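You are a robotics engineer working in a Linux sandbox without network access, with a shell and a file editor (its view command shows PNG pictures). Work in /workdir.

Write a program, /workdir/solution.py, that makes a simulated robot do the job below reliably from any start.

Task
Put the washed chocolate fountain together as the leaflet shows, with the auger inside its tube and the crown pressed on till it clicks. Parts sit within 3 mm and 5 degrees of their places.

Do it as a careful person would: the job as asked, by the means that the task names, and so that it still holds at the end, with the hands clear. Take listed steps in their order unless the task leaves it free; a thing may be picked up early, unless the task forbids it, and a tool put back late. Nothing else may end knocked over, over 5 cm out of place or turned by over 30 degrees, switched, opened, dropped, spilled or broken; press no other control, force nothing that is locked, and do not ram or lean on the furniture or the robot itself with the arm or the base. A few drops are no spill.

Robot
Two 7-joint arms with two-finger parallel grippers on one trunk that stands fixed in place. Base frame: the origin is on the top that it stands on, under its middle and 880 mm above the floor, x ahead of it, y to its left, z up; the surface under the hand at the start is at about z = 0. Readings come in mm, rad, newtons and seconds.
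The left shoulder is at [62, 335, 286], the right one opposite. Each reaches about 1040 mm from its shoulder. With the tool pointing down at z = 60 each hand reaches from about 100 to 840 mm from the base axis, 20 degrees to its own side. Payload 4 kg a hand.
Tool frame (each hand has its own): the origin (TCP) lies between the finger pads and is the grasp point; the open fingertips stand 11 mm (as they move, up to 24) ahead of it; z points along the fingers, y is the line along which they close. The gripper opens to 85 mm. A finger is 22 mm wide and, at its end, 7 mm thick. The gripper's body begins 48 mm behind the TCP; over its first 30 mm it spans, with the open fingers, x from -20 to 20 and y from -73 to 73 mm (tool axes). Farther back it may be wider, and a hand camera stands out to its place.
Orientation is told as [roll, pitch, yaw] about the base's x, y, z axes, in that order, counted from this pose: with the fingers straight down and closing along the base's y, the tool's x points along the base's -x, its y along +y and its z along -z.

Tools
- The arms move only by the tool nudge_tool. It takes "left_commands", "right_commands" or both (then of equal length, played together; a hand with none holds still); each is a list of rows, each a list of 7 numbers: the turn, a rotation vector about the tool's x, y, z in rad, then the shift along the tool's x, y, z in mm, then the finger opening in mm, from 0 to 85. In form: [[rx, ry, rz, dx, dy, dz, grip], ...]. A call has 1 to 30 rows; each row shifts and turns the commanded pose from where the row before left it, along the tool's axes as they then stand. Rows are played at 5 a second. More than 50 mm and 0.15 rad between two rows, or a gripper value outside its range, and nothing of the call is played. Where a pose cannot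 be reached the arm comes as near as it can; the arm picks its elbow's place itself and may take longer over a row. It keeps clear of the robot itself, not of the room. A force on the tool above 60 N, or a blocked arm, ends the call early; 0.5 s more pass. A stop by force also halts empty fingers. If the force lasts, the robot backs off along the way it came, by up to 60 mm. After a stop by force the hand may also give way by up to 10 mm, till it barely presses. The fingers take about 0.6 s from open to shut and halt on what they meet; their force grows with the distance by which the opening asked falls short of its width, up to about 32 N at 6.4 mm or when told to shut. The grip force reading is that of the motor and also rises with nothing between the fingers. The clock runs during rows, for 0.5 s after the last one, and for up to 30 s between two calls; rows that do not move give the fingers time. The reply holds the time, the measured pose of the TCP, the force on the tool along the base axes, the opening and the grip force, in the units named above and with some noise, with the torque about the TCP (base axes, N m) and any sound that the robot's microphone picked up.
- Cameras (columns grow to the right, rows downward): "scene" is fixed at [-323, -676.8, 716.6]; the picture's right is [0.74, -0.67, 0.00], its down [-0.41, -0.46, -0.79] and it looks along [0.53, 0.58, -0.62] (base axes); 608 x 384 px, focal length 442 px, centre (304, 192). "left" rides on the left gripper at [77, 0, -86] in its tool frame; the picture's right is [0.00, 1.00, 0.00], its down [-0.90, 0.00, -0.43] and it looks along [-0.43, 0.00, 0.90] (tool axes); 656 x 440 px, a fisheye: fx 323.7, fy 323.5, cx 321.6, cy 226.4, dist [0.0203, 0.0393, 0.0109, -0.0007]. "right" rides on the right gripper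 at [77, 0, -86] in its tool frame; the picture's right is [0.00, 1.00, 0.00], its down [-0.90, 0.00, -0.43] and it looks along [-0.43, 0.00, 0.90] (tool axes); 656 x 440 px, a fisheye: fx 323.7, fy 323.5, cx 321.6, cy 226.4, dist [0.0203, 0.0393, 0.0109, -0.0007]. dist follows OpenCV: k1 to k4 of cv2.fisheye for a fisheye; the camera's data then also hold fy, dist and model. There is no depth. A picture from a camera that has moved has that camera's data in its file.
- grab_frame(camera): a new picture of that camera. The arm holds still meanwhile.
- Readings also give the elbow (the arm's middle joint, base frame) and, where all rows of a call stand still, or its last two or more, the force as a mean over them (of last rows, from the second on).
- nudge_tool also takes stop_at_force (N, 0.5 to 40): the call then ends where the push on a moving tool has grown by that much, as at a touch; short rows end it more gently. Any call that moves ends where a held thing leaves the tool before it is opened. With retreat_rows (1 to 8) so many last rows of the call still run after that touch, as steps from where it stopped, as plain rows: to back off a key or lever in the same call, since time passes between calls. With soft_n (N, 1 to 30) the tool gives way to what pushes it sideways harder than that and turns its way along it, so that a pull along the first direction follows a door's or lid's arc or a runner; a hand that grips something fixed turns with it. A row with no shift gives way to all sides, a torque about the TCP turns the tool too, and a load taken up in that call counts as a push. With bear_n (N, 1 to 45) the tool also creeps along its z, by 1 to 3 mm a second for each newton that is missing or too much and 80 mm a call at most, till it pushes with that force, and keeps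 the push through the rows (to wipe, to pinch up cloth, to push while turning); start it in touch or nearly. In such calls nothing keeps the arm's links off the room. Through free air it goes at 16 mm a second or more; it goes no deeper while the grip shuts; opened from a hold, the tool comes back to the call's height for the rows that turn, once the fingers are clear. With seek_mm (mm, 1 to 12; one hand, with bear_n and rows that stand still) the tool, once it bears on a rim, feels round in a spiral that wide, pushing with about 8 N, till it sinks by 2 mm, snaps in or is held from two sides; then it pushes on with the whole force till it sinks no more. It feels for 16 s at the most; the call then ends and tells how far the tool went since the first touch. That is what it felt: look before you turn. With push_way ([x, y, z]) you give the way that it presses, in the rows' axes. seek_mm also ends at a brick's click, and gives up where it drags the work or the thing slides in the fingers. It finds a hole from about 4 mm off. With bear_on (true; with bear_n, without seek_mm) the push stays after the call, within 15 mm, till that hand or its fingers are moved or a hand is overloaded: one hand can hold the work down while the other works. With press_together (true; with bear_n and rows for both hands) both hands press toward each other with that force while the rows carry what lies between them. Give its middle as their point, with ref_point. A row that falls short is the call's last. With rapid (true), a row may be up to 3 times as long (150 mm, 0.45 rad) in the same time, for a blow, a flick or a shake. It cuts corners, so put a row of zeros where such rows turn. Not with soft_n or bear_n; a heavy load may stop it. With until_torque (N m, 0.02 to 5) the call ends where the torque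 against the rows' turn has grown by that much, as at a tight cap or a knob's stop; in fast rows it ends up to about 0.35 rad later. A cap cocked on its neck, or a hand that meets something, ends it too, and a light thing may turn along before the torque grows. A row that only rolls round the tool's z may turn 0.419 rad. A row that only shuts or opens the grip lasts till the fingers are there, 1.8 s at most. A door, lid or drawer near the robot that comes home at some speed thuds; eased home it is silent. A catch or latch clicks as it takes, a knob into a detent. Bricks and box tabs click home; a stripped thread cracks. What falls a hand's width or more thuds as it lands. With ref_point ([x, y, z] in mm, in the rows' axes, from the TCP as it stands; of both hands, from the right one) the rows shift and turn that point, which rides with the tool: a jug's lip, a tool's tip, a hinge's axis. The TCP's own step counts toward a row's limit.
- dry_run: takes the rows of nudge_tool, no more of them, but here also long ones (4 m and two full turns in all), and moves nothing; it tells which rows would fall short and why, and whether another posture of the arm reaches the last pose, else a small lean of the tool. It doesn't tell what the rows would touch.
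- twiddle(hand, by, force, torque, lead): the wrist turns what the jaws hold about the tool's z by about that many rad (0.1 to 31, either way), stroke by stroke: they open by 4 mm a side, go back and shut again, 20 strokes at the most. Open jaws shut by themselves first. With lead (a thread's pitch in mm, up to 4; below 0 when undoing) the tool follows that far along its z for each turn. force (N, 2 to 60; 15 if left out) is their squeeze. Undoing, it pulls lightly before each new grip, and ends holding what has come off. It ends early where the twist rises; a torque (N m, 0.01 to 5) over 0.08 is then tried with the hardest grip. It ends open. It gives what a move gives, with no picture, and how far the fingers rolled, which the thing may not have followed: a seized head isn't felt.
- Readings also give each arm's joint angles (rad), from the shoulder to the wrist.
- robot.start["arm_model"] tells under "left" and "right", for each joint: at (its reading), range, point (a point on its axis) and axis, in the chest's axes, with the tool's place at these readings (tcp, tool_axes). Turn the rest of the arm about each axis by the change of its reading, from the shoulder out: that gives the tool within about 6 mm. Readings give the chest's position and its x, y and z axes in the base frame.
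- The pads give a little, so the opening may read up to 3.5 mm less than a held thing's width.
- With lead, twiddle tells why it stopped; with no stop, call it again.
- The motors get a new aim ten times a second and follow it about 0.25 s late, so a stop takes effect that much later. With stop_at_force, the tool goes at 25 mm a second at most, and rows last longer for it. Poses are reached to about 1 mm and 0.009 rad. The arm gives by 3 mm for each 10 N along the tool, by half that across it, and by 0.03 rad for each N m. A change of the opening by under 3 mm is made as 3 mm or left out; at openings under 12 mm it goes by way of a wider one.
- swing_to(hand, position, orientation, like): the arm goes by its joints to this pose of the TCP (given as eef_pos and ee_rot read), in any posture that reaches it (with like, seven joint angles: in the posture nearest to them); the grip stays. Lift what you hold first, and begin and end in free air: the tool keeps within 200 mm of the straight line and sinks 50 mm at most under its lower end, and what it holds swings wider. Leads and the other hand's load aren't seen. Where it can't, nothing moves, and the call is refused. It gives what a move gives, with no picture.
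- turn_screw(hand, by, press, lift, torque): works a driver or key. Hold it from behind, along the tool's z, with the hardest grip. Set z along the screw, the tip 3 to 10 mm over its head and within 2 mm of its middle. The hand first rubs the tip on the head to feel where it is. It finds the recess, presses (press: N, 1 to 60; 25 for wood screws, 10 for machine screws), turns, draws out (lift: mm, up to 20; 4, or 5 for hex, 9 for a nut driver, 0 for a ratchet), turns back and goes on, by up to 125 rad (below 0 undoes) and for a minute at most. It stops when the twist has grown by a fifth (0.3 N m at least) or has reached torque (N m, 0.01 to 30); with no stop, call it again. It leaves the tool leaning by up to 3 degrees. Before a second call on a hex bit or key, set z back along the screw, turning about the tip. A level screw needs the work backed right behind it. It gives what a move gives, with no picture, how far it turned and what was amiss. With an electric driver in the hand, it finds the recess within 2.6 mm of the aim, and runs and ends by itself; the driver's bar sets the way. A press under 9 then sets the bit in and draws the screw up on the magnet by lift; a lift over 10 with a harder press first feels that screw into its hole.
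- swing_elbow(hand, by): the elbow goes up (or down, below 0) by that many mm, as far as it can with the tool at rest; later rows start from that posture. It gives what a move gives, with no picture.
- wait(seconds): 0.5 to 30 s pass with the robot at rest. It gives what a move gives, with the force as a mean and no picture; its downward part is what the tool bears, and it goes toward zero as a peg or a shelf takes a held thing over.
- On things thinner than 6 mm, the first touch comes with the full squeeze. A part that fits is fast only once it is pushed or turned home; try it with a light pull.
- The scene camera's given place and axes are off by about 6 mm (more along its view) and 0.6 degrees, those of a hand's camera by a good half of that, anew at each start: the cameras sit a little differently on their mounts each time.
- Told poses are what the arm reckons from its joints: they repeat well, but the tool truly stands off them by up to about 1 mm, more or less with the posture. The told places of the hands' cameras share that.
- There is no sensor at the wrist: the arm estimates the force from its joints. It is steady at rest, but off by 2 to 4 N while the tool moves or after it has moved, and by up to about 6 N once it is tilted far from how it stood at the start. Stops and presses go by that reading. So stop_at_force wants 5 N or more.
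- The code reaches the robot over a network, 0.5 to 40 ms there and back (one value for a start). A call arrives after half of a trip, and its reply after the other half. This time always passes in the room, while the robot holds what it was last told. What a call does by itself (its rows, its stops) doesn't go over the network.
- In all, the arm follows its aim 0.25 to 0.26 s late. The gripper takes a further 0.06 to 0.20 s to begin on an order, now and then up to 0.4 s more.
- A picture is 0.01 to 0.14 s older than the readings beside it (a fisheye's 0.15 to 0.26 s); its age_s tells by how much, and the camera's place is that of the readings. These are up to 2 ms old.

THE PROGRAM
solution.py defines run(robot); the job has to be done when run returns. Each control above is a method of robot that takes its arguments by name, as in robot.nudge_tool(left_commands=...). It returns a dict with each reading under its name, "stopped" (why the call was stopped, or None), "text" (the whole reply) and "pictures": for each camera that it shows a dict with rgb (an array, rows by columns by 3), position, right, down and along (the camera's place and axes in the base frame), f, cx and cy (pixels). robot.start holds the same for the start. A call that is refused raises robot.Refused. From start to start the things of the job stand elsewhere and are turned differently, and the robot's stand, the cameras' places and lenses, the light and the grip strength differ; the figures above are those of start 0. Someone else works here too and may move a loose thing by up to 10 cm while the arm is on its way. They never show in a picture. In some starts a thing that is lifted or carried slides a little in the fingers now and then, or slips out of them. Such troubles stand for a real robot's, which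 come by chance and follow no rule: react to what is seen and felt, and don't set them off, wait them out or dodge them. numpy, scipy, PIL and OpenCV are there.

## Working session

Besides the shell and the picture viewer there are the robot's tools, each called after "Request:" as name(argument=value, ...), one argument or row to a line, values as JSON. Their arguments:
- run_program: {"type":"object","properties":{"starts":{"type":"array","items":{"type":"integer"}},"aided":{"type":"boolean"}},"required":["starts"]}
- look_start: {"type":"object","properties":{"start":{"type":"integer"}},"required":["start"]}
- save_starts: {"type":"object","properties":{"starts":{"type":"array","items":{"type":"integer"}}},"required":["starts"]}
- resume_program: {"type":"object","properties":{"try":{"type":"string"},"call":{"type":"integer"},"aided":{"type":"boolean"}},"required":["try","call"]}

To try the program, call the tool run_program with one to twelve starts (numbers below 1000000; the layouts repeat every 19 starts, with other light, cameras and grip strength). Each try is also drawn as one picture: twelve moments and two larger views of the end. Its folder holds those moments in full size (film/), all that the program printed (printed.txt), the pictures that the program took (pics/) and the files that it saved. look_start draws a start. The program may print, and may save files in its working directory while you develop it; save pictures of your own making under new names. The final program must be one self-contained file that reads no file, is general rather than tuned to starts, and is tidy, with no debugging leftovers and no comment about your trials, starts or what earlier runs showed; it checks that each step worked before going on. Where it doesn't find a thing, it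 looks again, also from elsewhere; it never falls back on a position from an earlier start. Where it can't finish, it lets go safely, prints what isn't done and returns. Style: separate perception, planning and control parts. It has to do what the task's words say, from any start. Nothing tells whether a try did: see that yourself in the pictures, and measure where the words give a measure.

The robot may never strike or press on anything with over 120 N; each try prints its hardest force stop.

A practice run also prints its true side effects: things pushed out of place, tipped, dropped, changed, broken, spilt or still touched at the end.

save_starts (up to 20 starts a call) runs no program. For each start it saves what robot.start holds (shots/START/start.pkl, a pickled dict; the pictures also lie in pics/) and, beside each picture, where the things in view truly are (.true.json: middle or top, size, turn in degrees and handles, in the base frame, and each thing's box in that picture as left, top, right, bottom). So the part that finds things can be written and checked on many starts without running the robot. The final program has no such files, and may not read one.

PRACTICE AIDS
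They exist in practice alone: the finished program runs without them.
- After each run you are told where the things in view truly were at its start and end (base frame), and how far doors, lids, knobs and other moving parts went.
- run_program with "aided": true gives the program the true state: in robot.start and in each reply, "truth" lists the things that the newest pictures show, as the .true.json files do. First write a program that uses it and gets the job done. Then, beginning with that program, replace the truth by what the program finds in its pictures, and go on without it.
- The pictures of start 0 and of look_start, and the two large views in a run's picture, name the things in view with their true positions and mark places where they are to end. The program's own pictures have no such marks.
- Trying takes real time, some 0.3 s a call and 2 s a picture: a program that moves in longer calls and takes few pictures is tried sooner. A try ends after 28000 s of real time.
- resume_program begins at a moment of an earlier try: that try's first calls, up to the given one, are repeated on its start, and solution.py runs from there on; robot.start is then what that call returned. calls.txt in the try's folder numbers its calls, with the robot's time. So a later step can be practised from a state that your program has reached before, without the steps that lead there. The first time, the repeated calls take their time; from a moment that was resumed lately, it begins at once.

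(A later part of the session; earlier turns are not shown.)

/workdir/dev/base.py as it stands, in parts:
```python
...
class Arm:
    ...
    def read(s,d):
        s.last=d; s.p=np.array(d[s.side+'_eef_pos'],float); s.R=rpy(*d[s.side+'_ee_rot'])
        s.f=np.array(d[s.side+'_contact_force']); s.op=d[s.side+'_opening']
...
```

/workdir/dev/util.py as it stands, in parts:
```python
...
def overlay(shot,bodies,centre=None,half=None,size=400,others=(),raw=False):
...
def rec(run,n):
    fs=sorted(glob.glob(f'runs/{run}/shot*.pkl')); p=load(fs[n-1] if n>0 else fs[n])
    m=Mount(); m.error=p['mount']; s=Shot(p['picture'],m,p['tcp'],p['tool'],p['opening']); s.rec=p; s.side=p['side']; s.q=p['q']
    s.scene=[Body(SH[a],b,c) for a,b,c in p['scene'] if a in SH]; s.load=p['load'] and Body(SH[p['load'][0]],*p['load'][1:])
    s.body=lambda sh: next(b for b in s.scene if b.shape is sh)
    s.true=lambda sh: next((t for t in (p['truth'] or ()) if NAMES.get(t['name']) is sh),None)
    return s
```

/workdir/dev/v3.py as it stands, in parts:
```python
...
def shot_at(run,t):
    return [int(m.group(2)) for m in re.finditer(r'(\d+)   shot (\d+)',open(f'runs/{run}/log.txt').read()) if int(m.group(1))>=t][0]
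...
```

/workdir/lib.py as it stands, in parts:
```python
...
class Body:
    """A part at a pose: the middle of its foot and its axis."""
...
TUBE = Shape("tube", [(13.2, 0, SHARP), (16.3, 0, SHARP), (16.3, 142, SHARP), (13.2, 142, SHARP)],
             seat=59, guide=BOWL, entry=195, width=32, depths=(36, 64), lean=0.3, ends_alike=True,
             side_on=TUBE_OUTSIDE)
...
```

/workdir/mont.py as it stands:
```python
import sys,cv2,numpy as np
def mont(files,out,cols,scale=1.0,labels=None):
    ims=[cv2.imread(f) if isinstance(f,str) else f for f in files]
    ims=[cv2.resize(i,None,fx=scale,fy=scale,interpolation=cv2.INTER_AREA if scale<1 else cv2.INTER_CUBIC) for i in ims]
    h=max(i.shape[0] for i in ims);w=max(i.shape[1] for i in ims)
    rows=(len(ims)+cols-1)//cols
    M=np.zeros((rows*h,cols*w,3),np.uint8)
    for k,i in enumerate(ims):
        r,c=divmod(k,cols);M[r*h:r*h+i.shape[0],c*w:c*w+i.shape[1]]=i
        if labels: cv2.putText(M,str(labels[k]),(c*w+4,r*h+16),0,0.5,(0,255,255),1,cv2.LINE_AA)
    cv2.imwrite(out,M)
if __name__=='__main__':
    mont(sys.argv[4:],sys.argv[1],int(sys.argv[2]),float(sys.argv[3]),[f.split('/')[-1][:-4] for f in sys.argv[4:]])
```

```bash
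cd /workdir; cat src/70_job.py; cat dev/dbg.py; cat dev/sum.sh dev/ed.py
```

```text
SEARCH_STEPS = [np.zeros(3)] * 2 + [r * heading(2.4 * k) for k, r in enumerate(np.linspace(0.8, 2.6, 14))]


class Job:
    """Puts the fountain together, part by part."""

    MOST_STEPS = 20                                  # spent on one part before the job is given up

    def __init__(self, robot):
        self.scene = Scene()
        self.arms = Arms(robot, self.scene)
        self.scout = Scout(self.arms, self.scene)
        self.taken_from, self.failed_leans = {}, {shape: [] for shape in ORDER}
        self.presses = 0
        self.crown_clicked = self.tube_has_lain = self.tube_upside_down = False

    def plan(self, body, sites):
        """The best hand to bring a part to one of the sites, and its ways."""
        plans = []
        for hand in sorted(self.arms.hands, key=lambda h: -h.sign * body.middle[1]):
            if not plans or plans[0][0] > 1.8:
                room = self.arms.cleared_room(hand, body.shape)
                ways = plan_pick(room, hand.q, body, sites, self.failed_leans[body.shape])
                if ways:
                    plans.append((ways[0][0] + 0.6 * (hand.sign * body.middle[1] < 0), hand, ways))
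        if not plans:
            self.scene.snags.clear()
            raise NoWay(f"neither hand can take the {body.shape.name}")
        return min(plans, key=lambda plan: plan[0])[1:]

    def pick(self, shape, sites):
        """Take a loose part so that it can be put on one of the sites, and lift it; gives hand and site."""
        try:
            hand, ways = self.plan(self.scene.loose[shape], sites)
            room = self.arms.use(hand, shape)
            hand.set_grip(shape.width + SPARE_OPENING)
            cost, _, grasp, site = ways[hand.travel(room, [way[1] for way in ways])]
            note('PICK', shape.name, hand.side, 'cost', cost, 'lean', grasp.lean, 'depth', grasp.depth, 'toward', grasp.toward, 'foot' * grasp.from_foot, 'low' * (grasp.run_up < 50), 'lay' * bool(site.lying))  #dbg
            self.failed_leans[shape].append(grasp.lean)
            self.grip(hand, grasp)
        except Trouble:
            self.scene.mislay(shape)
            raise
        body = self.scene.loose.pop(shape)
        held = body.in_tool(hand.tcp, hand.tool)
        hand.load = Body(shape, held.foot * [1, 0, 1], unit(held.axis * [1, 0, 1]))
        self.taken_from.setdefault(shape, body.middle * [1, 1, 0])
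        self.scene.snags.clear()
        self.failed_leans[shape].clear()
        shift = way_out(body, self.scene.bodies)
        if shift[:2].any():
            note('way out', shift)  #dbg
            hand.shift(shift)
        self.arms.lift(hand)
        return hand, site

    def grip(self, hand, grasp):
        """Close in on a loose part, looking at it twice on the way, and shut the fingers on it."""
        shape, shots = grasp.body.shape, []
        for back in grasp.stand_offs:
            hand.move(grasp.pose(back), length=30.0)
            shots.append(hand.shoot())
            grasp.body = self.scout.see_loose(grasp.body, shots)
        hand.move(grasp.pose(back - 3))
        tcp, tool = grasp.pose()
        if hand.feel(tcp - hand.tcp, 5.0) and norm(hand.tcp - tcp) > 5:
            self.scene.snags += [Body(SNAG, tip - 8 * UP) for tip in hand.fingertips]
            hand.move(grasp.pose(back))
            raise Trouble(f"the fingers met something on their way to the {shape.name}")
        note('at grip', (hand.tcp - tcp) @ tool)  #dbg
        if norm(hand.tcp - tcp) > 1.0:
            hand.move((tcp, tool))
        hand.set_grip(0)
        note('gripped', hand.opening, hand.force, (hand.tcp - tcp) @ tool)  #dbg
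        excess = hand.opening - shape.width
        if not -4 < excess < 2.2:
            hand.set_grip(shape.width + SPARE_OPENING)
            self.scene.snags += [Body(SNAG, tip - 8 * UP) for tip in hand.fingertips if excess > 0]
            hand.move(grasp.pose(back))
            raise Trouble(f"the fingers did not close on the {shape.name} alone")

    def carry(self, hand):
        """Bring a held part over the fountain, looking at the fountain on the way."""
        shape = hand.load.shape
        shot = self.scout.see_load(hand)
        room, site = self.arms.use(hand), self.scene.site(shape)
        goals = plan_approach(room, hand.q, shot, hand.load, site, self.scene.in_stack(shape.guide))
        hand.travel(room, goals)
        self.scout.see_stack([self.scout.see_load(hand)], shape.guide)
        hand.move(carrying_pose(hand.load, self.scene.site(shape).above(room), hand.tool), length=25.0)

    def lower(self, hand, site):
        """Lower a held part onto its site, feeling round for the way in where it catches."""
        shape, height = hand.load.shape, site.entry
        hand.move(carrying_pose(hand.load, site.at(height + 14), hand.tool), length=25.0)
        for count, step in enumerate(SEARCH_STEPS):
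            met = False
            if count % 4 == 0 or count == 1:
                self.scout.see_load(hand)
                met = hand.ease_down(*carrying_pose(hand.load, site.at(height + 3) + step, hand.tool))
            else:
                hand.shift(step - SEARCH_STEPS[count - 1])
            lowest = lowest_reach(hand.load, site)
            end = lowest - 4 * (lowest < site.foot[2] + 1)
            for level, length in ((max(height - 6, end), 2.0), (end + 12, 5.0), (end, 2.0)):
                left = hand.carried.foot[2] - level
                met = met or left > 1 and hand.feel(-left * UP, length)
            height = hand.carried.foot[2]
            note('LOWERED', shape.name, 'step', step, 'foot', hand.carried.foot - site.foot, 'lowest', lowest - site.foot[2])  #dbg
            if height < lowest + shape.slack + 0.4 * count or shape is CROWN and hand.heard_click:
                return
            if height > site.entry + 2:              # nothing stands that high: the part has slid down
                hand.load, height = hand.load.shifted((site.entry + 1 - height) * UP @ hand.tool), site.entry + 1
            hand.shift(4 * UP)
        raise Trouble(f"the {shape.name} did not go onto its place")

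    def let_go(self, hand):
        shape, hand.load = hand.load.shape, None
        hand.set_grip(shape.width + SPARE_OPENING)

    def spare_sites(self, body, lying=False):
        """Places on the counter for a part, best first: a long one is stood there, or else laid down."""
        shape = body.shape
        if not shape.long and shape in self.taken_from:
            return [Site(self.taken_from[shape], 22.0, [])]
        near_to = np.array([280.0, np.clip(body.middle[1], -280, 280), 0.0])
        if self.scene.in_stack(AUGER):
            near_to = (near_to + self.taken_from[BOWL]) / 2
        sites = []
        for shot in self.arms.looks(near_to, Scout.FAR, (None,)):
            for radius, count in ((shape.radius, 0 if lying else 4), (LYING.radius - 8, 3)):
                spots, flat = free_spots(shot, self.scene.bodies, radius, near_to), radius > shape.radius
                note('spots', radius, *spots[:count])  #dbg
                sites += [Site(spot, 12.0, [], 0.4 * k + 3 * flat, flat) for k, spot in enumerate(spots[:count])]
        if not sites:
            raise NoWay(f"there is no place to put the {shape.name} down")
        return sites

    def set_down(self, hand, sites):
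        """Put a held part on the first of these places on the counter that the hand can reach."""
        self.scout.see_load(hand)
        room = self.arms.use(hand)
        for site in sites:
            goals, _ = plan_placing(room, hand.q, hand.load, site)
            if len(goals):
                break
        hand.travel(room, goals)
        self.scout.see_load(hand)
        held = site.standing(hand.load)
        hand.move(carrying_pose(held, site.at(site.entry + 18), hand.tool), length=25.0)
        if not hand.ease_down(*carrying_pose(held, site.at(site.entry), hand.tool)):
            hand.feel(-(site.entry + 8) * UP, 2.0)
        self.scene.loose[hand.load.shape] = levelled(hand.carried) or hand.carried
        note('SET DOWN', self.scene.loose[hand.load.shape])  #dbg
        self.let_go(hand)
        self.arms.lift(hand)

    def put_aside(self, shape, lying=False):
        hand, site = self.pick(shape, self.spare_sites(self.scene.loose[shape], lying))
        self.set_down(hand, [site])

    def take_apart(self):
        """One step toward turning the tube over: take the top part off; in the end lay the tube down."""
        scene = self.scene
        body = scene.loose_on_fountain()
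        if not body and scene.in_stack(TUBE):
            body = scene.stack.pop()
            scene.loose[body.shape] = body
        if body:
            self.put_aside(body.shape)
            return
        if scene.loose[TUBE].tilt < 1:
            self.put_aside(TUBE, lying=True)
        scene.loose[TUBE], self.tube_upside_down = scene.loose[TUBE].flipped(), False

    def fit_part(self, shape):
        """Fetch a part, put it on the fountain and see that it is home."""
        hand = next((hand for hand in self.arms.hands if hand.load), None)
        hand = hand or self.pick(shape, [self.scene.site(shape)])[0]
        self.carry(hand)
        site = self.scene.site(shape)
        hand.heard_click = False
        self.lower(hand, site)
        if shape is CROWN:
            hand.press(14.0)
            self.crown_clicked = hand.heard_click
        self.scene.mislay(shape, hand.carried)
        self.let_go(hand)
        hand.rise(max(self.scene.floor(shape) + 18, site.entry + 18, shape.seat + shape.height + 25))
        if shape is AUGER:                           # it shows faintly from here; its touch has told
            self.scene.seat(shape)
        else:
            self.scout.see_on_site(shape, [hand.shoot()], caught_too=False)

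    def press_crown(self):
        """Press the crown home with the fingertips on its rim."""
        site = self.scene.site(CROWN)
        opening = 2 * CROWN.radius - 10
        under_tips = Body(CROWN, (fingertip(opening) + CROWN.height) * UP, -UP)
        for hand in sorted(self.arms.hands, key=lambda h: h.parked):
            room = self.arms.use(hand)
            goals, _ = plan_placing(room.without(CROWN), hand.q, under_tips, site, -15 * UP)
            if len(goals):
                break
        hand.set_grip(opening)
        hand.travel(room, goals)
        self.scout.see_stack([hand.shoot()], CROWN)
        site = replace(site, foot=self.scene.in_stack(CROWN).foot)
        hand.heard_click = False
        if not hand.ease_down(*carrying_pose(under_tips, site.at(site.entry), hand.tool)):
            hand.feel(-(site.entry - CROWN.seat + 4) * UP, 2.0)
        hand.press(36.0)
        self.crown_clicked = hand.heard_click
        hand.play(hand.rows([(hand.tcp + 8 * UP, hand.tool)]))
        hand.rise(site.entry + CROWN.height + 25)
        self.presses += 1
        # The crown clicks onto one end of the tube alone, and a fallen tube may have been stood wrongly.
        self.tube_upside_down = self.tube_has_lain and self.presses == 2 and not self.crown_clicked

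    def recover(self, keep=None):
        """After a trouble: see what the hands still hold, get clear, and set down all but `keep`."""
        for hand in self.arms.hands:
            if hand.load:
                with suppress(Trouble):
                    hand.set_grip(0)
                if hand.slipped:
                    self.scene.mislay(hand.load.shape, hand.carried)
                    self.let_go(hand)
            self.arms.lift(hand)
        for hand in self.arms.hands:
            if hand.load and hand.load.shape is not keep:
                self.set_down(hand, self.spare_sites(hand.carried))

    def step(self):
        """Do the next thing that is to be done."""
        scene = self.scene
        if scene.mislaid or not self.scout.surveyed:
            self.scout.catch_up()
        elif self.tube_upside_down:
            self.take_apart()
        elif not scene.unfitted:
            self.press_crown()
        elif fallen := scene.fallen_on(scene.unfitted[0]):
            self.tube_has_lain |= fallen[0] is TUBE
            self.put_aside(fallen[0])
        else:
            self.fit_part(scene.unfitted[0])

    def work(self):
        """Do the job; after each trouble, get clear, look again and try anew."""
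        steps, setbacks, troubled = Counter(), Counter(), False
        while self.scene.unfitted or not self.crown_clicked and self.presses < 4:
            shape = next(iter(self.scene.unfitted), None)
            steps[shape] += 1
            if steps[shape] > self.MOST_STEPS:
                return
            try:
                if troubled:
                    self.recover(keep=shape if setbacks[shape] % 2 and not self.tube_upside_down else None)
                troubled = False
                self.step()
            except Trouble as trouble:
                note('TROUBLE', trouble)  #dbg
                print("Trouble:", trouble)
                setbacks[shape] += 1
                troubled = True

    def finish(self):
        """Leave the hands empty and clear of the fountain, and tell what is not done."""
        for step in (self.recover, self.put_down_anywhere, *(partial(self.arms.park, h) for h in self.arms.hands)):
            try:
                step()
            except Trouble as trouble:
                print("Trouble:", trouble)
        undone = [f"the {shape.name} is not fitted" for shape in self.scene.unfitted]
        undone += [] if self.crown_clicked else ["the crown has not clicked home"]
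        print("Not done: " + "; ".join(undone) if undone else "The fountain is put together.")

    def put_down_anywhere(self):
        """Lower whatever is still held onto what lies under it, and let go."""
        for hand in self.arms.hands:
            if hand.load:
                hand.feel(-min(hand.carried.foot[2], hand.carried.top[2]) * UP, 5.0)
                self.let_go(hand)
                hand.rise(Room.ABOVE_ALL)


def run(robot):
    job = Job(robot)
    job.work()
    job.finish()

import pickle, traceback
np.set_printoptions(precision=1,suppress=True,linewidth=300)
_n=[0]; _log=open('log.txt','a'); _truth={}; _held={}; _now=[0.]; _w0=time.time()
_NAMES={BASE:'fountain motor base',BOWL:'fountain bowl',AUGER:'fountain auger',TUBE:'fountain tube',COLLAR:'spacer collar',LARGE:'large fountain tier',MIDDLE:'middle fountain tier',SMALL:'small fountain tier',CROWN:'fountain crown',BEAKER:'beaker'}
def _fmt(a):
    if isinstance(a,Body):
        t=_truth.get(_NAMES.get(a.shape)); e=''
        if t: e=' err'+_fmt(a.middle-t['centre'])+(f" T{t['tilt']}" if t.get('tilt') else '')
        return f"<{a.shape.name[:3]} {a.score:.2f} {_fmt(a.middle)} t{np.degrees(a.tilt):.1f}{e}>"
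    if isinstance(a,np.ndarray): return '['+','.join(f'{x:.1f}' for x in a.ravel())+']'
    if isinstance(a,float): return f'{a:.2f}'
    return str(a)
def note(*a):
    _log.write(f'{_now[0]:.0f} '+' '.join(map(_fmt,a))+'\n'); _log.flush()
_shoot=Hand.shoot
def _dshoot(self):
    s=_shoot(self); _n[0]+=1
    pickle.dump(dict(picture=s.picture,side=self.side,tcp=self.tcp,tool=self.tool,opening=self.opening,q=self.q,mount=self.mount.error.copy(),truth=self.reply.get('truth'),time=_now[0],load=self.load and (self.load.shape.name,self.load.foot,self.load.axis),scene=[(b.shape.name,b.foot,b.axis) for b in _scene[0].bodies] if _scene else []),open(f'shot{_n[0]:03d}.pkl','wb'))
    note(f'  shot {_n[0]} {self.side} wall {time.time()-_w0:.0f}')
    return s
Hand.shoot=_dshoot
_scene=[]
_sinit=Scene.__init__
def _dsinit(self): _sinit(self); _scene[:]=[self]
Scene.__init__=_dsinit
def notes(reply):
    return [l[:170] for l in reply['text'].split('\n') if not any(l.startswith(k) for k in ('left_','right_','chest','time_s','hardest press','stops so far')) and 'allow a turn' not in l and 'changed by as much' not in l]
_read=Hand._read
def _dread(self,reply):
    _read(self,reply); _now[0]=reply.get('time_s',_now[0])
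    for t in reply.get('truth') or ():
        o=_truth.get(t['name']); sc=_scene[0] if _scene else None
        if self.load: _held[_NAMES[self.load.shape]]=True
        if o and norm(np.array(o['centre'])-t['centre'])>4 and not _held.get(t['name']): note('  MOVED',t['name'],o['centre'],t['centre'],'T',o.get('tilt'),t.get('tilt'))
        if not (self.load and _NAMES[self.load.shape]==t['name']): _held[t['name']]=False
        _truth[t['name']]=t
    n=[l for l in notes(reply) if 'picture' not in l and l.strip() and l.strip()!='taken']
    if n: note('  !',n)
Hand._read=_dread
_swing=Hand.swing
def _dswing(self,goal):
    t=_now[0]; q=self.q
    try: _swing(self,goal)
    except Trouble as e: note('  swing trouble',e,'from',q,'to',goal); raise
    note(f'  swing {self.side} {np.abs(goal-q).max():.2f} rad {_now[0]-t:.1f}s')
Hand.swing=_dswing
_travel=Hand.travel
def _dtravel(self,room,goals):
    t=_now[0]; w=time.time(); q=self.q
    try: i=_travel(self,room,goals)
    except Trouble as e: note('  travel trouble',e,len(goals),'from',q); raise
    note(f'  travel {self.side} #{i} {np.abs(self.q-q).max():.2f} rad {_now[0]-t:.1f}s tcp',self.tcp,'q',self.q,'qerr',np.abs(self.q-goals[i]).max())
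    return i
Hand.travel=_dtravel
_run=run
def run(robot):
    try: _run(robot)
    except Exception: note('CRASH',traceback.format_exc()[-900:]); print('CRASH',traceback.format_exc().strip().split('\n')[-1][-90:])
    note('END wall',time.time()-_w0)
#!/bin/sh
# short digest of runs
for r in "$@"; do echo "== $r"; grep -E "TROUBLE|CRASH|MOVED|SEARCH|SET DOWN|way up|pressed|  ! |END|ON SITE.*False|Error|LOWERED.*step \[[^0]|LOWERED.*step \[0.[^0]" $r/log.txt | cut -c1-${W:-170} | head -${N:-25}; done
def sub(f,a,b,n=1):
    f='/workdir/'+f; s=open(f).read(); assert a in s,(f,a); open(f,'w').write(s.replace(a,b) if n==0 else s.replace(a,b,n))
def between(f,a,b,new):
    f='/workdir/'+f; s=open(f).read(); i=s.index(a); j=s.index(b,i) if b else len(s); open(f,'w').write(s[:i]+new+s[j:])
```

```bash
cd /workdir; grep -A14 CRASH runs/019_start8/log.txt | cut -c1-200; grep -A14 CRASH runs/019_start11/log.txt | cut -c1-200; awk '$1>440' runs/019_start8/log.txt | grep -v "swing\|shot" | cut -c1-220 | head -50
```

```text
611 CRASH ^^^^^^^^
                  around(body.middle, 80), body, fallen)[:1]
                  ^^^^^^^^^^^^^^^^^^^^^^^^^^^^^^^^^^^^^^
  File "solution.py", line 689, in find
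    found = [appraised(refine(hint, shots, others), shots, others)] if hint else []
                       ~~~~~~^^^^^^^^^^^^^^^^^^^^^
  File "solution.py", line 608, in refine
    free, = fit([body], [near(body, 10, 4, 0.15)], shots, blurs, others)
            ~~~^^^^^^^^^^^^^^^^^^^^^^^^^^^^^^^^^^^^^^^^^^^^^^^^^^^^^^^^^
  File "solution.py", line 459, in fit
    add(list(range(first_shot, first_mount)), np.eye(len(play)), -shifts.ravel(), play ** -2)
    ~~~^^^^^^^^^^^^^^^^^^^^^^^^^^^^^^^^^^^^^^^^^^^^^^^^^^^^^^^^^^^^^^^^^^^^^^^^^^^^^^^^^^^^^^
  File "solution.py", line 439, in add
    normal[np.ix_(columns, columns)] += weighted @ jacobian
ValueError: operands could not be broadcast together with shapes (0,0) (3,3) (0,0) 
617 CRASH ^^^^^^^^
                  around(body.middle, 80), body, fallen)[:1]
                  ^^^^^^^^^^^^^^^^^^^^^^^^^^^^^^^^^^^^^^
  File "solution.py", line 689, in find
    found = [appraised(refine(hint, shots, others), shots, others)] if hint else []
                       ~~~~~~^^^^^^^^^^^^^^^^^^^^^
  File "solution.py", line 608, in refine
    free, = fit([body], [near(body, 10, 4, 0.15)], shots, blurs, others)
            ~~~^^^^^^^^^^^^^^^^^^^^^^^^^^^^^^^^^^^^^^^^^^^^^^^^^^^^^^^^^
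  File "solution.py", line 459, in fit
    add(list(range(first_shot, first_mount)), np.eye(len(play)), -shifts.ravel(), play ** -2)
    ~~~^^^^^^^^^^^^^^^^^^^^^^^^^^^^^^^^^^^^^^^^^^^^^^^^^^^^^^^^^^^^^^^^^^^^^^^^^^^^^^^^^^^^^^
  File "solution.py", line 439, in add
    normal[np.ix_(columns, columns)] += weighted @ jacobian
ValueError: operands could not be broadcast together with shapes (0,0) (3,3) (0,0) 
441   travel right #0 1.88 rad 6.2s tcp [229.3,-82.0,147.1] q [1.7,0.6,0.6,1.9,0.0,1.1,0.7] qerr 0.07
441 PICK auger right cost 2.16 lean 1.05 depth 38 toward [-0.0,-0.0,-1.0]   
442 seen <aug 0.51 [256.8,-193.7,11.9] t90.0 err[-2.2,1.3,0.9] T90> [-3.3,2.4,-0.0]
442 still 0.51 of 0.51
444 seen <aug 0.52 [256.8,-194.2,11.9] t90.0 err[-2.2,0.8,0.9] T90> [-0.0,-0.5,-0.0]
444 still 0.48 of 0.52
448 feel [7.1,-27.3,-49.0] -> [7.1,-27.5,-48.7] F [0.0,-0.1,0.6] False
448 at grip [-0.3,-0.1,-0.2]
449 gripped 22.90 [-0.1,-0.1,0.9] [-0.1,-0.4,-0.4]
450 load <aug 0.51 [256.2,-194.4,120.2] t90.0 err[-1.8,1.6,0.2] T90> change [-0.5,0.9,0.3] [-0.1,-0.9,-0.1]
460   travel right #0 1.39 rad 9.4s tcp [281.9,-436.5,227.1] q [1.0,-0.9,1.9,2.2,-0.1,1.1,2.0] qerr 0.07
460 load <aug 0.62 [290.9,-417.8,174.1] t3.3 err[-1.1,-0.8,1.1] T3> change [2.2,-1.4,6.2] [-1.7,0.7,-2.8]
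465 ease [0.5,0.0,0.4] [0.2,0.2,-0.0] False
467 feel [-0.0,-0.0,-20.0] -> [-0.2,-0.2,-11.1] F [1.7,-2.5,0.6] True
467 SET DOWN <aug 0.00 [290.2,-420.0,67.5] t0.0 err[-0.8,-1.0,-0.5]>
474   travel right #0 0.72 rad 2.8s tcp [282.6,-448.5,254.9] q [1.1,-0.6,1.3,2.1,0.4,1.2,1.3] qerr 0.00
474 PICK auger right cost 1.81 lean 0.20 depth 38 toward [0.3,1.0,0.0]   
474 seen <aug 0.34 [289.8,-419.0,67.5] t0.0 err[-1.2,0.0,-0.5]> [-0.5,1.0,0.0]
474 still 0.34 of 0.34
476 seen <aug 0.28 [290.0,-419.2,67.5] t0.0 err[-1.0,-0.2,-0.5]> [0.2,-0.2,0.0]
476 still 0.22 of 0.28
480 feel [3.2,11.3,-56.2] -> [3.6,12.0,-56.7] F [-1.0,-0.9,-0.8] False
480 at grip [0.7,0.2,0.7]
482 gripped 23.50 [-1.2,-0.8,-0.7] [0.6,0.3,0.7]
483 load <aug 0.34 [287.8,-421.4,175.8] t2.3 err[-1.2,-2.4,-0.2] T1> change [-5.0,-0.1,-1.4] [2.3,-0.4,0.5]
483 CARRY aside [-67.9,-0.1,-17.1] 0.00 [0.6]
483 CARRY aside [-79.7,47.4,-20.4] 0.38 [0.5]
483 CARRY aside [-79.8,-47.6,-19.7] 0.38 [0.7]
483 CARRY aside [-62.9,112.5,-16.6] 0.48 [0.6]
483 CARRY aside [-63.1,-112.6,-15.1] 0.48 [0.7]
490   travel right #0 0.89 rad 6.6s tcp [255.6,43.8,229.4] q [1.9,0.3,1.0,2.0,-0.4,0.8,0.4] qerr 0.08
490 load <aug 0.52 [257.6,48.3,174.9] t2.5 err[-0.4,0.3,-0.1] T2> change [4.8,0.5,1.5] [-2.3,-0.1,-0.5]
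490 marker <bow 0.70 [291.6,108.0,70.9] t0.0 err[-0.4,-0.0,-0.1]> [0.1,1.2,-0.2]
490 guide <bow 0.70 [291.6,108.0,70.9] t0.0 err[-0.4,-0.0,-0.1]> [-0.0,-0.0,-0.2]
492 load <aug 0.66 [291.6,108.0,162.5] t0.2 err[-0.4,0.0,-0.5]> change [0.0,-0.3,-0.3] [-0.1,0.0,-0.0]
496 ease [0.0,-0.2,-0.3] [0.1,0.2,0.1] False
497 feel [-0.0,-0.0,-8.7] -> [-0.1,-0.6,-8.4] F [0.0,0.0,0.8] False
498 feel [-0.0,-0.0,-6.3] -> [-0.6,0.1,-7.0] F [0.3,-0.5,-0.8] False
500 feel [-0.0,-0.0,-11.3] -> [0.3,0.4,-7.8] F [0.1,-0.9,4.8] False
500 LOWERED auger step [0.0,0.0,0.0] foot [-0.9,-0.1,-0.5] lowest 0.00
512   travel right #0 1.01 rad 9.4s tcp [215.3,-609.8,291.1] q [0.8,-0.5,1.4,1.9,0.5,1.4,-0.1] qerr 0.31
518   travel left #0 1.04 rad 5.7s tcp [299.9,114.9,292.4] q [0.9,-0.2,0.3,2.1,-0.1,0.9,0.5] qerr 0.29
518 spots 16.30 [230.0,-135.0,0.0] [260.0,-180.0,0.0] [215.0,-210.0,0.0] [290.0,-120.0,0.0]
518 spots 65.00 [245.0,-180.0,0.0] [215.0,-135.0,0.0] [170.0,-105.0,0.0]
534   travel left #0 2.21 rad 10.1s tcp [427.4,419.8,155.7] q [-1.3,0.7,-0.9,2.0,-0.1,0.8,-0.9] qerr 0.33
534 PICK tube left cost 4.58 lean 1.05 depth 36 toward [0.3,0.0,-1.0]   
536 seen <tub 0.28 [457.1,297.2,24.3] t90.0 err[91.1,733.2,8.3] T90> [-4.9,-0.1,-0.0]
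536 still 0.28 of 0.28
538 seen <tub 0.26 [459.2,290.6,16.3] t90.0 err[93.2,726.6,0.3] T90> [2.1,-6.6,-8.0]
538 TROUBLE the tube is not where it was
```

```bash
cd /workdir; cat dev/util.py dev/v3.py dev/tmap.py; ls dev; ls runs/019_start8 | head -20
```

```text
import sys; sys.path.insert(0,'/workdir'); sys.path.insert(0,'/workdir/dev')
import pickle,glob,json
from lib import *
import lib
from mont import mont
import truth as TR
np.set_printoptions(precision=2,suppress=True,linewidth=200)
NAMES={'fountain motor base':BASE,'fountain bowl':BOWL,'fountain auger':AUGER,'fountain tube':TUBE,'spacer collar':COLLAR,'large fountain tier':LARGE,'middle fountain tier':MIDDLE,'small fountain tier':SMALL,'fountain crown':CROWN}
def load(f): return pickle.load(open(f,'rb'))
def tbody(t):
    sh=NAMES[t['name']]; c=np.array(t['centre'],float)
    ax=UP.copy()
    if t['tilt']>60:
        a=np.radians(t['yaw']-90); tl=np.radians(t['tilt']); ax=heading(a)*np.sin(tl)+UP*np.cos(tl)
    b=Body(sh,c-ax*sh.height/2,ax)
    if t['tilt']==0: b.foot[2]=t['foot_top_z'][0]
    return b
def overlay(shot,bodies,centre=None,half=None,size=400,others=(),raw=False):
    img=np.ascontiguousarray(shot.picture['rgb'][...,::-1])
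    if centre is None: u0=np.zeros(2); k=size/img.shape[1]; out=cv2.resize(img,None,fx=k,fy=k,interpolation=cv2.INTER_CUBIC); off=(k-1)/2
    else:
        c=shot.project(np.array(centre,float)); h=half*324/norm(centre-shot.eye); k=size/(2*h); u0=c-h; off=0
        out=cv2.warpAffine(img,np.array([[k,0,-u0[0]*k],[0,k,-u0[1]*k]]),(size,size),flags=cv2.INTER_CUBIC)
    if not raw:
      for b in bodies:
        s=Sighting(b,shot,[o for o in list(bodies)+list(others) if o is not b])
        if len(s.points)==0: continue
        w,_,miss,wt=s.match(b,np.zeros(3),0.8)
        for p,q in zip((shot.project(w)-u0)*k+off,wt):
            cv2.circle(out,(int(p[0]*8),int(p[1]*8)),8,(0,255,0) if q>0.35 else (255,0,255),-1,cv2.LINE_AA,3)
    return out
SH={s.name:s for s in (BASE,BEAKER,*ORDER)}
def chains(st):
    d=load(f'shots/{st%19}/start.pkl')
    return {s:Chain(d['arm_model'][s],np.array(d['chest position']),np.array(d['chest axes'])) for s in ('left','right')}
def rec(run,n):
    fs=sorted(glob.glob(f'runs/{run}/shot*.pkl')); p=load(fs[n-1] if n>0 else fs[n])
    m=Mount(); m.error=p['mount']; s=Shot(p['picture'],m,p['tcp'],p['tool'],p['opening']); s.rec=p; s.side=p['side']; s.q=p['q']
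    s.scene=[Body(SH[a],b,c) for a,b,c in p['scene'] if a in SH]; s.load=p['load'] and Body(SH[p['load'][0]],*p['load'][1:])
    s.body=lambda sh: next(b for b in s.scene if b.shape is sh)
    s.true=lambda sh: next((t for t in (p['truth'] or ()) if NAMES.get(t['name']) is sh),None)
    return s
from util import *
import re
def shot_at(run,t):
    return [int(m.group(2)) for m in re.finditer(r'(\d+)   shot (\d+)',open(f'runs/{run}/log.txt').read()) if int(m.group(1))>=t][0]
if __name__=='__main__':
  ims=[]
  for run,t in (('017_start16',216),('017_start16',218),('017_start16',229),('017_start16',100),('017_start8',250),('017_start11',284)):
    s=rec(run,shot_at(run,t)); ims.append(overlay(s,[],None,85,656))
  mont(ims,'v/a.png',2)
from tplan import *
from multiprocessing import Pool
def ctx(st,nfit):
    d,C,B,T=setup(st); O={s:b.middle*[1,1,0] for s,b in B.items()}
    q={s:plan_parking(Room(C[s],[],[],155),np.array(d[s+'_joint angles']),hand_balls(85))[0] for s in C}
    def outline(s):
        tcp,tool,p,_=C[s].forward(q[s]); b=placed_balls(hand_balls(85),tcp,tool); return np.vstack([b[b[:,3]>15],arm_balls(p)])
    for sh in ORDER[:nfit]: B[sh]=Body(sh,B[BASE].foot+sh.seat*UP)
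    def best(body,sites,floor):
        W={side:plan_pick(Room(C[side],list(B.values()),outline('left' if side=='right' else 'right'),floor),q[side],body,sites) for side in C}
        return {s:w[0] for s,w in W.items() if w}
    return B,O,best
def fmt(W): return ' '.join(f'{s[0]}{w[0]:.1f}/{w[2].lean}/{w[2].depth}'+('L' if w[3].lying else '') for s,w in W.items()) or '-'
def one(a):
    x,y=a; B,O,best=ctx(11,2); del B[TUBE]; t=time.time()
    return f'{x},{y}: '+' | '.join(f'{az}: '+fmt(best(rested(TUBE,np.pi/2,np.radians(az),0).shifted([x,y,0]),[Site(np.array([x,y,0.]),12.,[])],90)) for az in range(0,360,45))+f' {time.time()-t:.0f}s'
if __name__=='__main__':
  with Pool(2) as p: print('\n'.join(p.map(one,[(x,y) for x in (200,290) for y in (-180,-260,-400)])))
base.py
cam.py
cands.py
crop.py
d8.py
dbg.py
dims.py
drops.py
e1.py
e2.py
e3.py
e4.py
e5.py
e6.py
e7.py
e8.py
ed.py
feat.py
joint.py
kin0.py
mkres.py
p1.py
p10.py
p11.py
p12.py
p13.py
p14.py
p15.py
p16.py
p17.py
p18.py
p19.py
p2.py
p3.py
p4.py
p5.py
p6.py
p7.py
p8.py
p9.py
res.py
scan.py
slides.py
strips.py
sum.sh
t1.py
t10.py
t11.py
t2.py
t3.py
t4.py
t5.py
t6.py
t7.py
t8.py
t9.py
t_load.py
t_still.py
tbeak.py
tdet.py
tdet2.py
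tdrop.py
tmap.py
tplan.py
tplan2.py
tplan3.py
troute.py
undef.py
util.py
v1.py
v2.py
v3.py
calls.txt
film
film.png
log.txt
pics
printed.txt
shot001.pkl
shot002.pkl
shot003.pkl
shot004.pkl
shot005.pkl
shot006.pkl
shot007.pkl
shot008.pkl
shot009.pkl
shot010.pkl
shot011.pkl
shot012.pkl
shot013.pkl
shot014.pkl
```

```bash
cd /workdir; awk '$1<441' runs/019_start8/log.txt | grep -v "swing\|shot\|travel\|CARRY\|feel\|still\|ease\|at grip\|guide" | cut -c1-250 | head -70; awk '$1>=538' runs/019_start8/log.txt | grep -v "swing\|shot" | cut -c1-250 | head -20
```

```text
29 base 0.2564705 <mot 0.79 [292.6,107.2,40.0] t0.0 err[0.6,0.2,0.0]>
54 candidates <bow 0.62 [346.5,-94.6,16.0] t0.1 err[0.5,0.4,-0.0]> <bow 0.20 [392.9,285.4,24.1] t0.0 err[46.9,380.4,8.1]> <bow 0.16 [274.3,454.4,16.2] t0.0 err[-71.7,549.4,0.2]>
54 candidates <lar 0.59 [390.8,518.3,22.1] t9.1 err[-0.2,0.3,0.1] T9> <lar 0.25 [389.3,279.5,23.5] t10.3 err[-1.7,-238.5,1.5] T9> <lar 0.23 [270.4,366.5,23.0] t0.0 err[-120.6,-151.5,1.0] T9>
54 candidates <mid 0.67 [390.8,281.8,23.0] t0.0 err[-0.2,0.8,-0.0]> <mid 0.25 [274.7,449.6,14.8] t0.0 err[-116.3,168.6,-8.2]> <mid 0.20 [270.1,375.6,14.9] t0.0 err[-120.9,94.6,-8.1]>
54 candidates <sma 0.58 [270.6,366.5,23.0] t0.0 err[-0.4,0.5,-0.0]> <sma 0.32 [274.9,450.2,14.9] t0.0 err[3.9,84.2,-8.1]> <sma 0.22 [274.3,262.8,22.9] t0.0 err[3.3,-103.2,-0.1]>
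54 candidates <cro 0.54 [270.5,262.3,19.5] t0.0 err[-0.5,1.3,-0.5]> <cro 0.32 [273.6,458.0,11.3] t0.0 err[2.6,197.0,-8.7]> <cro 0.15 [333.7,-607.1,11.3] t0.0 err[62.7,-868.1,-8.7]>
54 candidates <spa 0.70 [274.4,450.7,17.9] t0.0 err[-0.6,0.7,-0.1]> <spa 0.21 [330.7,-582.7,9.8] t0.0 err[55.7,-1032.7,-8.2]> <spa 0.12 [271.6,481.1,9.8] t0.0 err[-3.4,31.1,-8.2]>
54 calibrated <mot 0.80 [291.7,107.0,39.8] t0.1 err[-0.3,0.0,-0.2]> <bow 0.66 [346.4,-94.7,15.9] t0.2 err[0.4,0.3,-0.1]> <lar 0.65 [391.2,518.5,21.7] t9.6 err[0.2,0.5,-0.3] T9> <mid 0.69 [391.2,281.7,23.0] t0.1 err[0.2,0.7,-0.0]> <sma 0.61 [271.1,366
54 beaker <bea 0.38 [457.5,-478.9,55.0] t0.0 err[0.5,-0.9,0.0]>
54 candidates <tub 0.44 [365.7,-437.0,16.1] t90.0 err[-0.3,-1.0,0.1] T90> <tub 0.39 [459.4,295.9,16.2] t90.0 err[93.4,731.9,0.2] T90> <tub 0.19 [243.9,-637.4,16.3] t90.0 err[-122.1,-201.4,0.3] T90>
113   closer <tub 0.35 [365.1,-435.8,17.3] t91.9 err[-0.9,0.2,1.3] T90>
130   closer <tub 0.35 [365.1,-435.8,17.3] t91.9 err[-0.9,0.2,1.3] T90> <tub 0.55 [462.0,297.3,24.3] t90.0 err[96.0,733.3,8.3] T90>
130 candidates <aug 0.40 [242.4,-354.0,75.5] t0.0 err[-0.6,-1.0,-0.5]> <aug 0.10 [332.8,-651.9,11.8] t90.0 err[89.8,-298.9,-64.2]> <aug 0.10 [249.1,-538.3,11.9] t90.0 err[6.1,-185.3,-64.1]>
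130 way up <tub 0.55 [462.0,297.3,24.3] t90.0 err[96.0,733.3,8.3] T90> [-0.0,1.0,-0.0]
166 PICK bowl right cost 2.11 lean 0.40 depth 25 toward [0.8,-0.6,0.0]   
166 seen <bow 0.68 [345.6,-95.5,16.1] t0.0 err[-0.4,-0.5,0.1]> [-0.9,-0.8,0.2]
168 seen <bow 0.66 [345.5,-95.5,16.1] t0.0 err[-0.5,-0.5,0.1]> [-0.1,-0.0,0.1]
174 gripped 42.40 [-0.5,0.5,0.7] [-0.6,-0.8,0.2]
175   ! ['stopped in row 5 (right hand): the held thing left the tool; the commanded pose is now the measured one']
175 TROUBLE the bowl slipped out of the right hand
179 SEARCH bowl <bow 0.00 [346.1,-94.8,95.8] t0.2 err[1.1,1.2,79.8]>
189 candidates <bow 0.61 [344.1,-96.5,16.2] t0.0 err[-0.9,-0.5,0.2]>
196 PICK bowl right cost 1.88 lean 0.40 depth 25 toward [0.8,-0.7,-0.0]   
197 seen <bow 0.68 [344.4,-97.7,16.1] t0.0 err[-0.6,-1.7,0.1]> [0.3,-1.2,-0.1]
198 seen <bow 0.64 [343.9,-97.6,16.1] t0.0 err[-1.1,-1.6,0.1]> [-0.5,0.2,-0.0]
203 gripped 41.20 [-0.2,0.2,0.5] [0.5,-0.2,0.1]
205 load <bow 0.59 [343.0,-98.4,125.5] t0.5 err[-1.0,-1.4,0.5]> change [0.3,1.9,-0.2] [0.4,-0.1,0.2]
217   ! ['heard: thud', 'stopped in row 5 (right hand): the held thing left the tool; the commanded pose is now the measured one']
217 TROUBLE the bowl slipped out of the right hand
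220 SEARCH bowl <bow 0.59 [230.1,-124.4,124.3] t0.3 err[5.1,-18.4,108.3]>
238 candidates <bow 0.65 [223.6,-105.5,16.0] t0.0 err[-1.4,0.5,0.0]>
251 PICK bowl right cost 1.31 lean 0.20 depth 25 toward [0.4,-0.9,-0.0]   
252 seen <bow 0.61 [223.8,-107.1,16.1] t0.0 err[-1.2,-1.1,0.1]> [0.3,-1.6,0.0]
254 seen <bow 0.58 [223.8,-106.7,16.0] t0.0 err[-1.2,-0.7,0.0]> [-0.0,0.4,-0.0]
259 gripped 42.00 [-1.0,0.3,0.5] [0.4,-0.0,0.5]
260 load <bow 0.53 [223.1,-107.0,124.1] t0.4 err[-0.9,-1.0,0.1]> change [-0.3,1.6,0.2] [0.3,-0.1,0.1]
264 load <bow 0.53 [199.9,-47.3,124.4] t0.2 err[-0.1,-0.3,0.4] T1> change [-0.5,-1.2,-1.1] [-0.1,0.1,-0.0]
264 marker <mot 0.67 [291.5,106.6,39.4] t0.1 err[-0.5,-0.4,-0.6]> [-0.3,-0.4,-0.4]
267 load <bow 0.53 [291.4,106.4,110.6] t0.3 err[-0.6,-0.6,0.6]> change [-0.4,0.3,0.2] [0.1,-0.2,0.0]
275 LOWERED bowl step [0.0,0.0,0.0] foot [-0.0,0.2,0.3] lowest 0.00
278 ON SITE <bow 0.70 [291.8,107.2,70.2] t0.6 err[-0.2,-0.8,-0.8]> [0.1,0.5,-0.9] True
300 PICK auger left cost 1.41 lean 0.20 depth 38 toward [0.6,-0.8,0.0]   
301 seen <aug 0.46 [244.1,-353.2,75.5] t0.0 err[1.1,-0.2,-0.5]> [1.7,0.8,-0.0]
302 seen <aug 0.50 [243.5,-352.8,75.5] t0.0 err[0.5,0.2,-0.5]> [-0.6,0.4,0.0]
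308 gripped 23.10 [0.2,-0.4,2.8] [1.1,-0.6,-0.9]
310 load <aug 0.54 [243.2,-352.4,174.6] t0.3 err[0.2,0.6,-0.4]> change [0.3,0.2,0.0] [-0.2,-0.4,-0.0]
310 DROP auger from [243.2,-352.4,174.6]
314   ! ['heard: thud']
316 DROPPED at [276.6,-33.7,188.4]
316 TROUBLE the auger slipped (made)
318 SEARCH auger <aug 0.54 [276.6,-33.7,188.4] t2.0 err[-86.4,-38.7,177.4] T90>
341 candidates <aug 0.54 [361.3,4.3,11.9] t90.0 err[-1.7,-0.7,0.9] T90>
358 spots 11.90 [320.0,-165.0,0.0] [170.0,-105.0,0.0] [200.0,-60.0,0.0] [320.0,-105.0,0.0]
358 spots 65.00
358 TROUBLE neither hand can take the auger
358 SEARCH auger <aug 0.54 [361.3,4.3,11.9] t90.0 err[-1.7,-0.7,0.9] T90>
373 candidates <aug 0.52 [362.1,4.2,12.0] t90.0 err[-0.9,-0.8,1.0] T90> <aug 0.12 [550.4,79.7,11.9] t90.0 err[187.4,74.7,0.9] T90> <aug 0.07 [258.9,-175.1,67.5] t0.0 err[-104.1,-180.1,56.5] T90>
378 spots 11.90 [290.0,-165.0,0.0] [260.0,-225.0,0.0] [230.0,-120.0,0.0] [275.0,-90.0,0.0]
378 spots 65.00 [260.0,-195.0,0.0]
388 PICK auger left cost 6.04 lean 1.30 depth 38 toward [-0.0,0.0,-1.0] foot  lay
388 seen <aug 0.50 [363.3,4.4,11.9] t90.0 err[0.3,-0.6,0.9] T90> [1.2,0.2,-0.1]
390 seen <aug 0.54 [363.6,4.6,11.9] t90.0 err[0.6,-0.4,0.9] T90> [0.2,0.3,0.0]
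395 gripped 22.90 [0.7,1.5,0.8] [0.5,0.5,0.3]
397 load <aug 0.53 [363.4,5.0,121.3] t90.4 err[0.4,-0.0,1.3] T90> change [-0.2,-0.9,-1.2] [0.1,0.1,0.3]
402 load <aug 0.31 [260.1,-195.2,119.1] t90.0 err[1.1,-0.2,1.1] T90> change [-0.1,0.2,-0.4] [0.0,-0.1,0.1]
409 SET DOWN <aug 0.00 [260.2,-196.1,11.9] t90.0 err[1.2,-0.1,-0.1] T90>
432 spots 11.90 [290.0,-60.0,0.0] [290.0,-420.0,0.0] [290.0,-480.0,0.0] [320.0,-180.0,0.0]
432 spots 65.00 [200.0,-480.0,0.0]

538 seen <tub 0.26 [459.2,290.6,16.3] t90.0 err[93.2,726.6,0.3] T90> [2.1,-6.6,-8.0]
538 TROUBLE the tube is not where it was
539 SEARCH tube <tub 0.28 [457.1,297.2,24.3] t90.0 err[91.1,733.2,8.3] T90>
548   travel left #0 2.94 rad 9.3s tcp [421.3,432.0,249.6] q [-1.5,0.9,-1.1,1.7,-0.2,1.2,1.9] qerr 0.01
562   travel left #0 3.28 rad 13.5s tcp [369.4,208.6,265.6] q [-1.1,-0.6,-1.6,2.1,0.1,0.9,-1.3] qerr 0.01
562 candidates <tub 0.29 [273.2,436.7,66.9] t46.6 err[-92.8,872.7,50.9] T90> <tub 0.25 [320.4,335.8,79.1] t0.0 err[-45.6,771.8,63.1] T90> <tub 0.23 [273.2,373.0,69.9] t47.1 err[-92.8,809.0,53.9] T90>
582   travel left #0 2.71 rad 20.2s tcp [258.4,451.7,264.6] q [-0.6,-0.1,-0.0,2.1,-0.0,1.1,1.4] qerr 0.08
586   travel left #0 1.61 rad 4.2s tcp [258.1,422.1,266.4] q [-0.8,-0.2,-0.3,2.1,-0.1,1.2,-0.3] qerr 0.37
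586   closer <tub 0.19 [289.3,402.0,79.0] t0.0 err[-76.7,838.0,63.0] T90>
594   travel left #0 1.58 rad 7.3s tcp [339.7,316.7,252.4] q [-0.4,-0.1,-0.1,2.2,-0.4,0.9,1.3] qerr 0.17
598   travel left #0 1.88 rad 4.8s tcp [340.1,355.0,253.9] q [-1.2,-0.4,-1.0,2.2,-0.1,0.8,-0.5] qerr 0.30
598   closer <tub 0.19 [289.3,402.0,79.0] t0.0 err[-76.7,838.0,63.0] T90> <tub 0.25 [345.1,289.4,87.9] t45.3 err[-20.9,725.4,71.9] T90>
607   travel left #0 1.72 rad 8.1s tcp [274.5,519.8,292.5] q [-0.9,-0.2,0.1,2.1,-0.3,1.0,1.2] qerr 0.12
609   travel left #0 0.21 rad 2.1s tcp [279.0,352.5,292.4] q [-0.7,-0.4,-0.1,2.2,-0.4,1.1,1.3] qerr 0.19
611   travel left #0 0.31 rad 2.2s tcp [225.0,203.7,288.3] q [-0.6,-0.6,-0.4,2.3,-0.6,1.3,1.1] qerr 0.02
611 candidates <tub 0.42 [459.8,390.1,16.2] t90.0 err[93.8,826.1,0.2] T90> <tub 0.27 [287.9,411.6,79.0] t0.0 err[-78.1,847.6,63.0] T90> <tub 0.25 [493.8,374.4,16.3] t90.0 err[127.8,810.4,0.3] T90>
611   travel trouble the left arm found no way to its aim 0 from [-0.6,-0.6,-0.4,2.3,-0.6,1.3,1.1]
611   travel trouble the left arm found no way to its aim 0 from [-0.6,-0.6,-0.4,2.3,-0.6,1.3,1.1]
611 CRASH ^^^^^^^^
                  around(body.middle, 80), body, fallen)[:1]
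```

View /workdir/runs/019_start8/film.png

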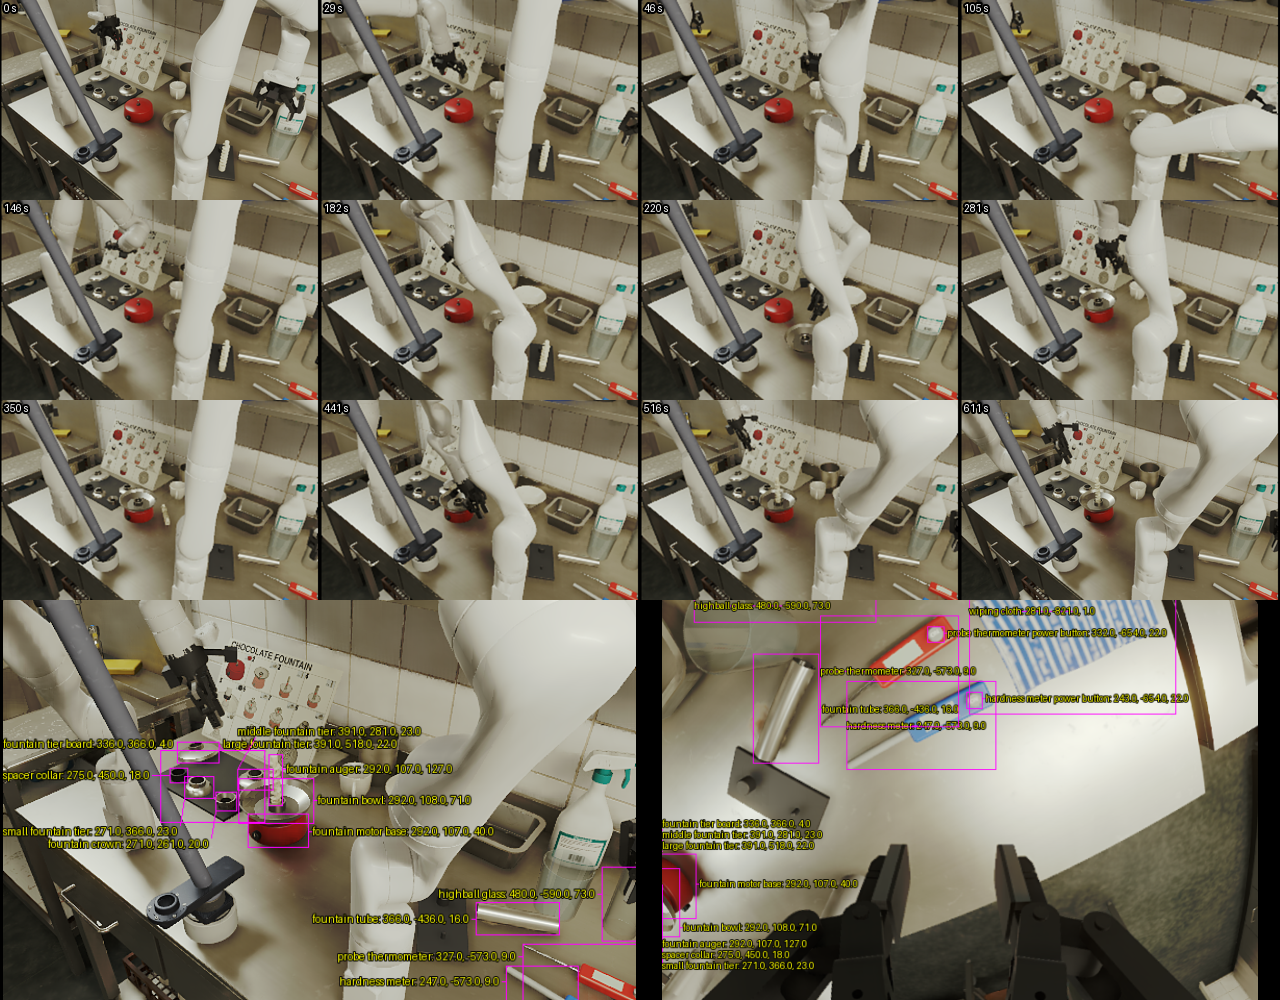

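```bash
cd /workdir; cat > dev/v4.py <<'E'
from v3 import *
run='019_start8'
print(open(f'runs/{run}/log.txt').read().count('shot'))
import subprocess; print(subprocess.getoutput(f"awk '$1>=54 && $1<=130' runs/{run}/log.txt | grep 'shot\|travel' | cut -c1-150"))
ims=[]
n=shot_at(run,56)
tb=Body(TUBE,np.zeros(3)); 
for k in range(4):
    s=rec(run,n+k); c=np.array([366,-436,16.]) if k<2 else np.array([462,297,20.])
    ims.append(overlay(s,[],c,150,480))
mont(ims,'v/a.png',2)
E
python3 dev/v4.py
```

```text
67
54   travel right #0 1.88 rad 5.4s tcp [264.2,115.8,222.9] q [1.3,0.5,-0.1,1.5,0.4,1.2,-1.8] qerr 0.08
54   shot 10 right wall 57
105   travel right #0 3.60 rad 50.2s tcp [366.0,-471.9,189.3] q [-1.5,1.0,-1.3,1.7,0.3,1.3,1.8] qerr 0.16
105   shot 11 right wall 165
113   travel right #0 2.08 rad 8.5s tcp [321.4,-361.1,194.6] q [-1.6,-0.7,-1.2,2.3,-0.6,0.8,-0.3] qerr 0.22
113   shot 12 right wall 175
119   travel right #0 1.05 rad 5.7s tcp [215.5,-610.2,289.9] q [-1.2,0.1,-0.2,1.9,0.0,1.2,-0.5] qerr 0.18
130   travel left #0 2.59 rad 10.8s tcp [442.3,266.5,189.3] q [1.3,0.5,0.8,2.1,0.5,0.8,-2.0] qerr 0.00
130   shot 13 left wall 197
130   travel trouble the left arm found no way to its aim 0 from [1.3,0.5,0.8,2.1,0.5,0.8,-2.0]/workdir/dev/v4.py:4: SyntaxWarning: invalid escape sequence '\|'
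  import subprocess; print(subprocess.getoutput(f"awk '$1>=54 && $1<=130' runs/{run}/log.txt | grep 'shot\|travel' | cut -c1-150"))
```

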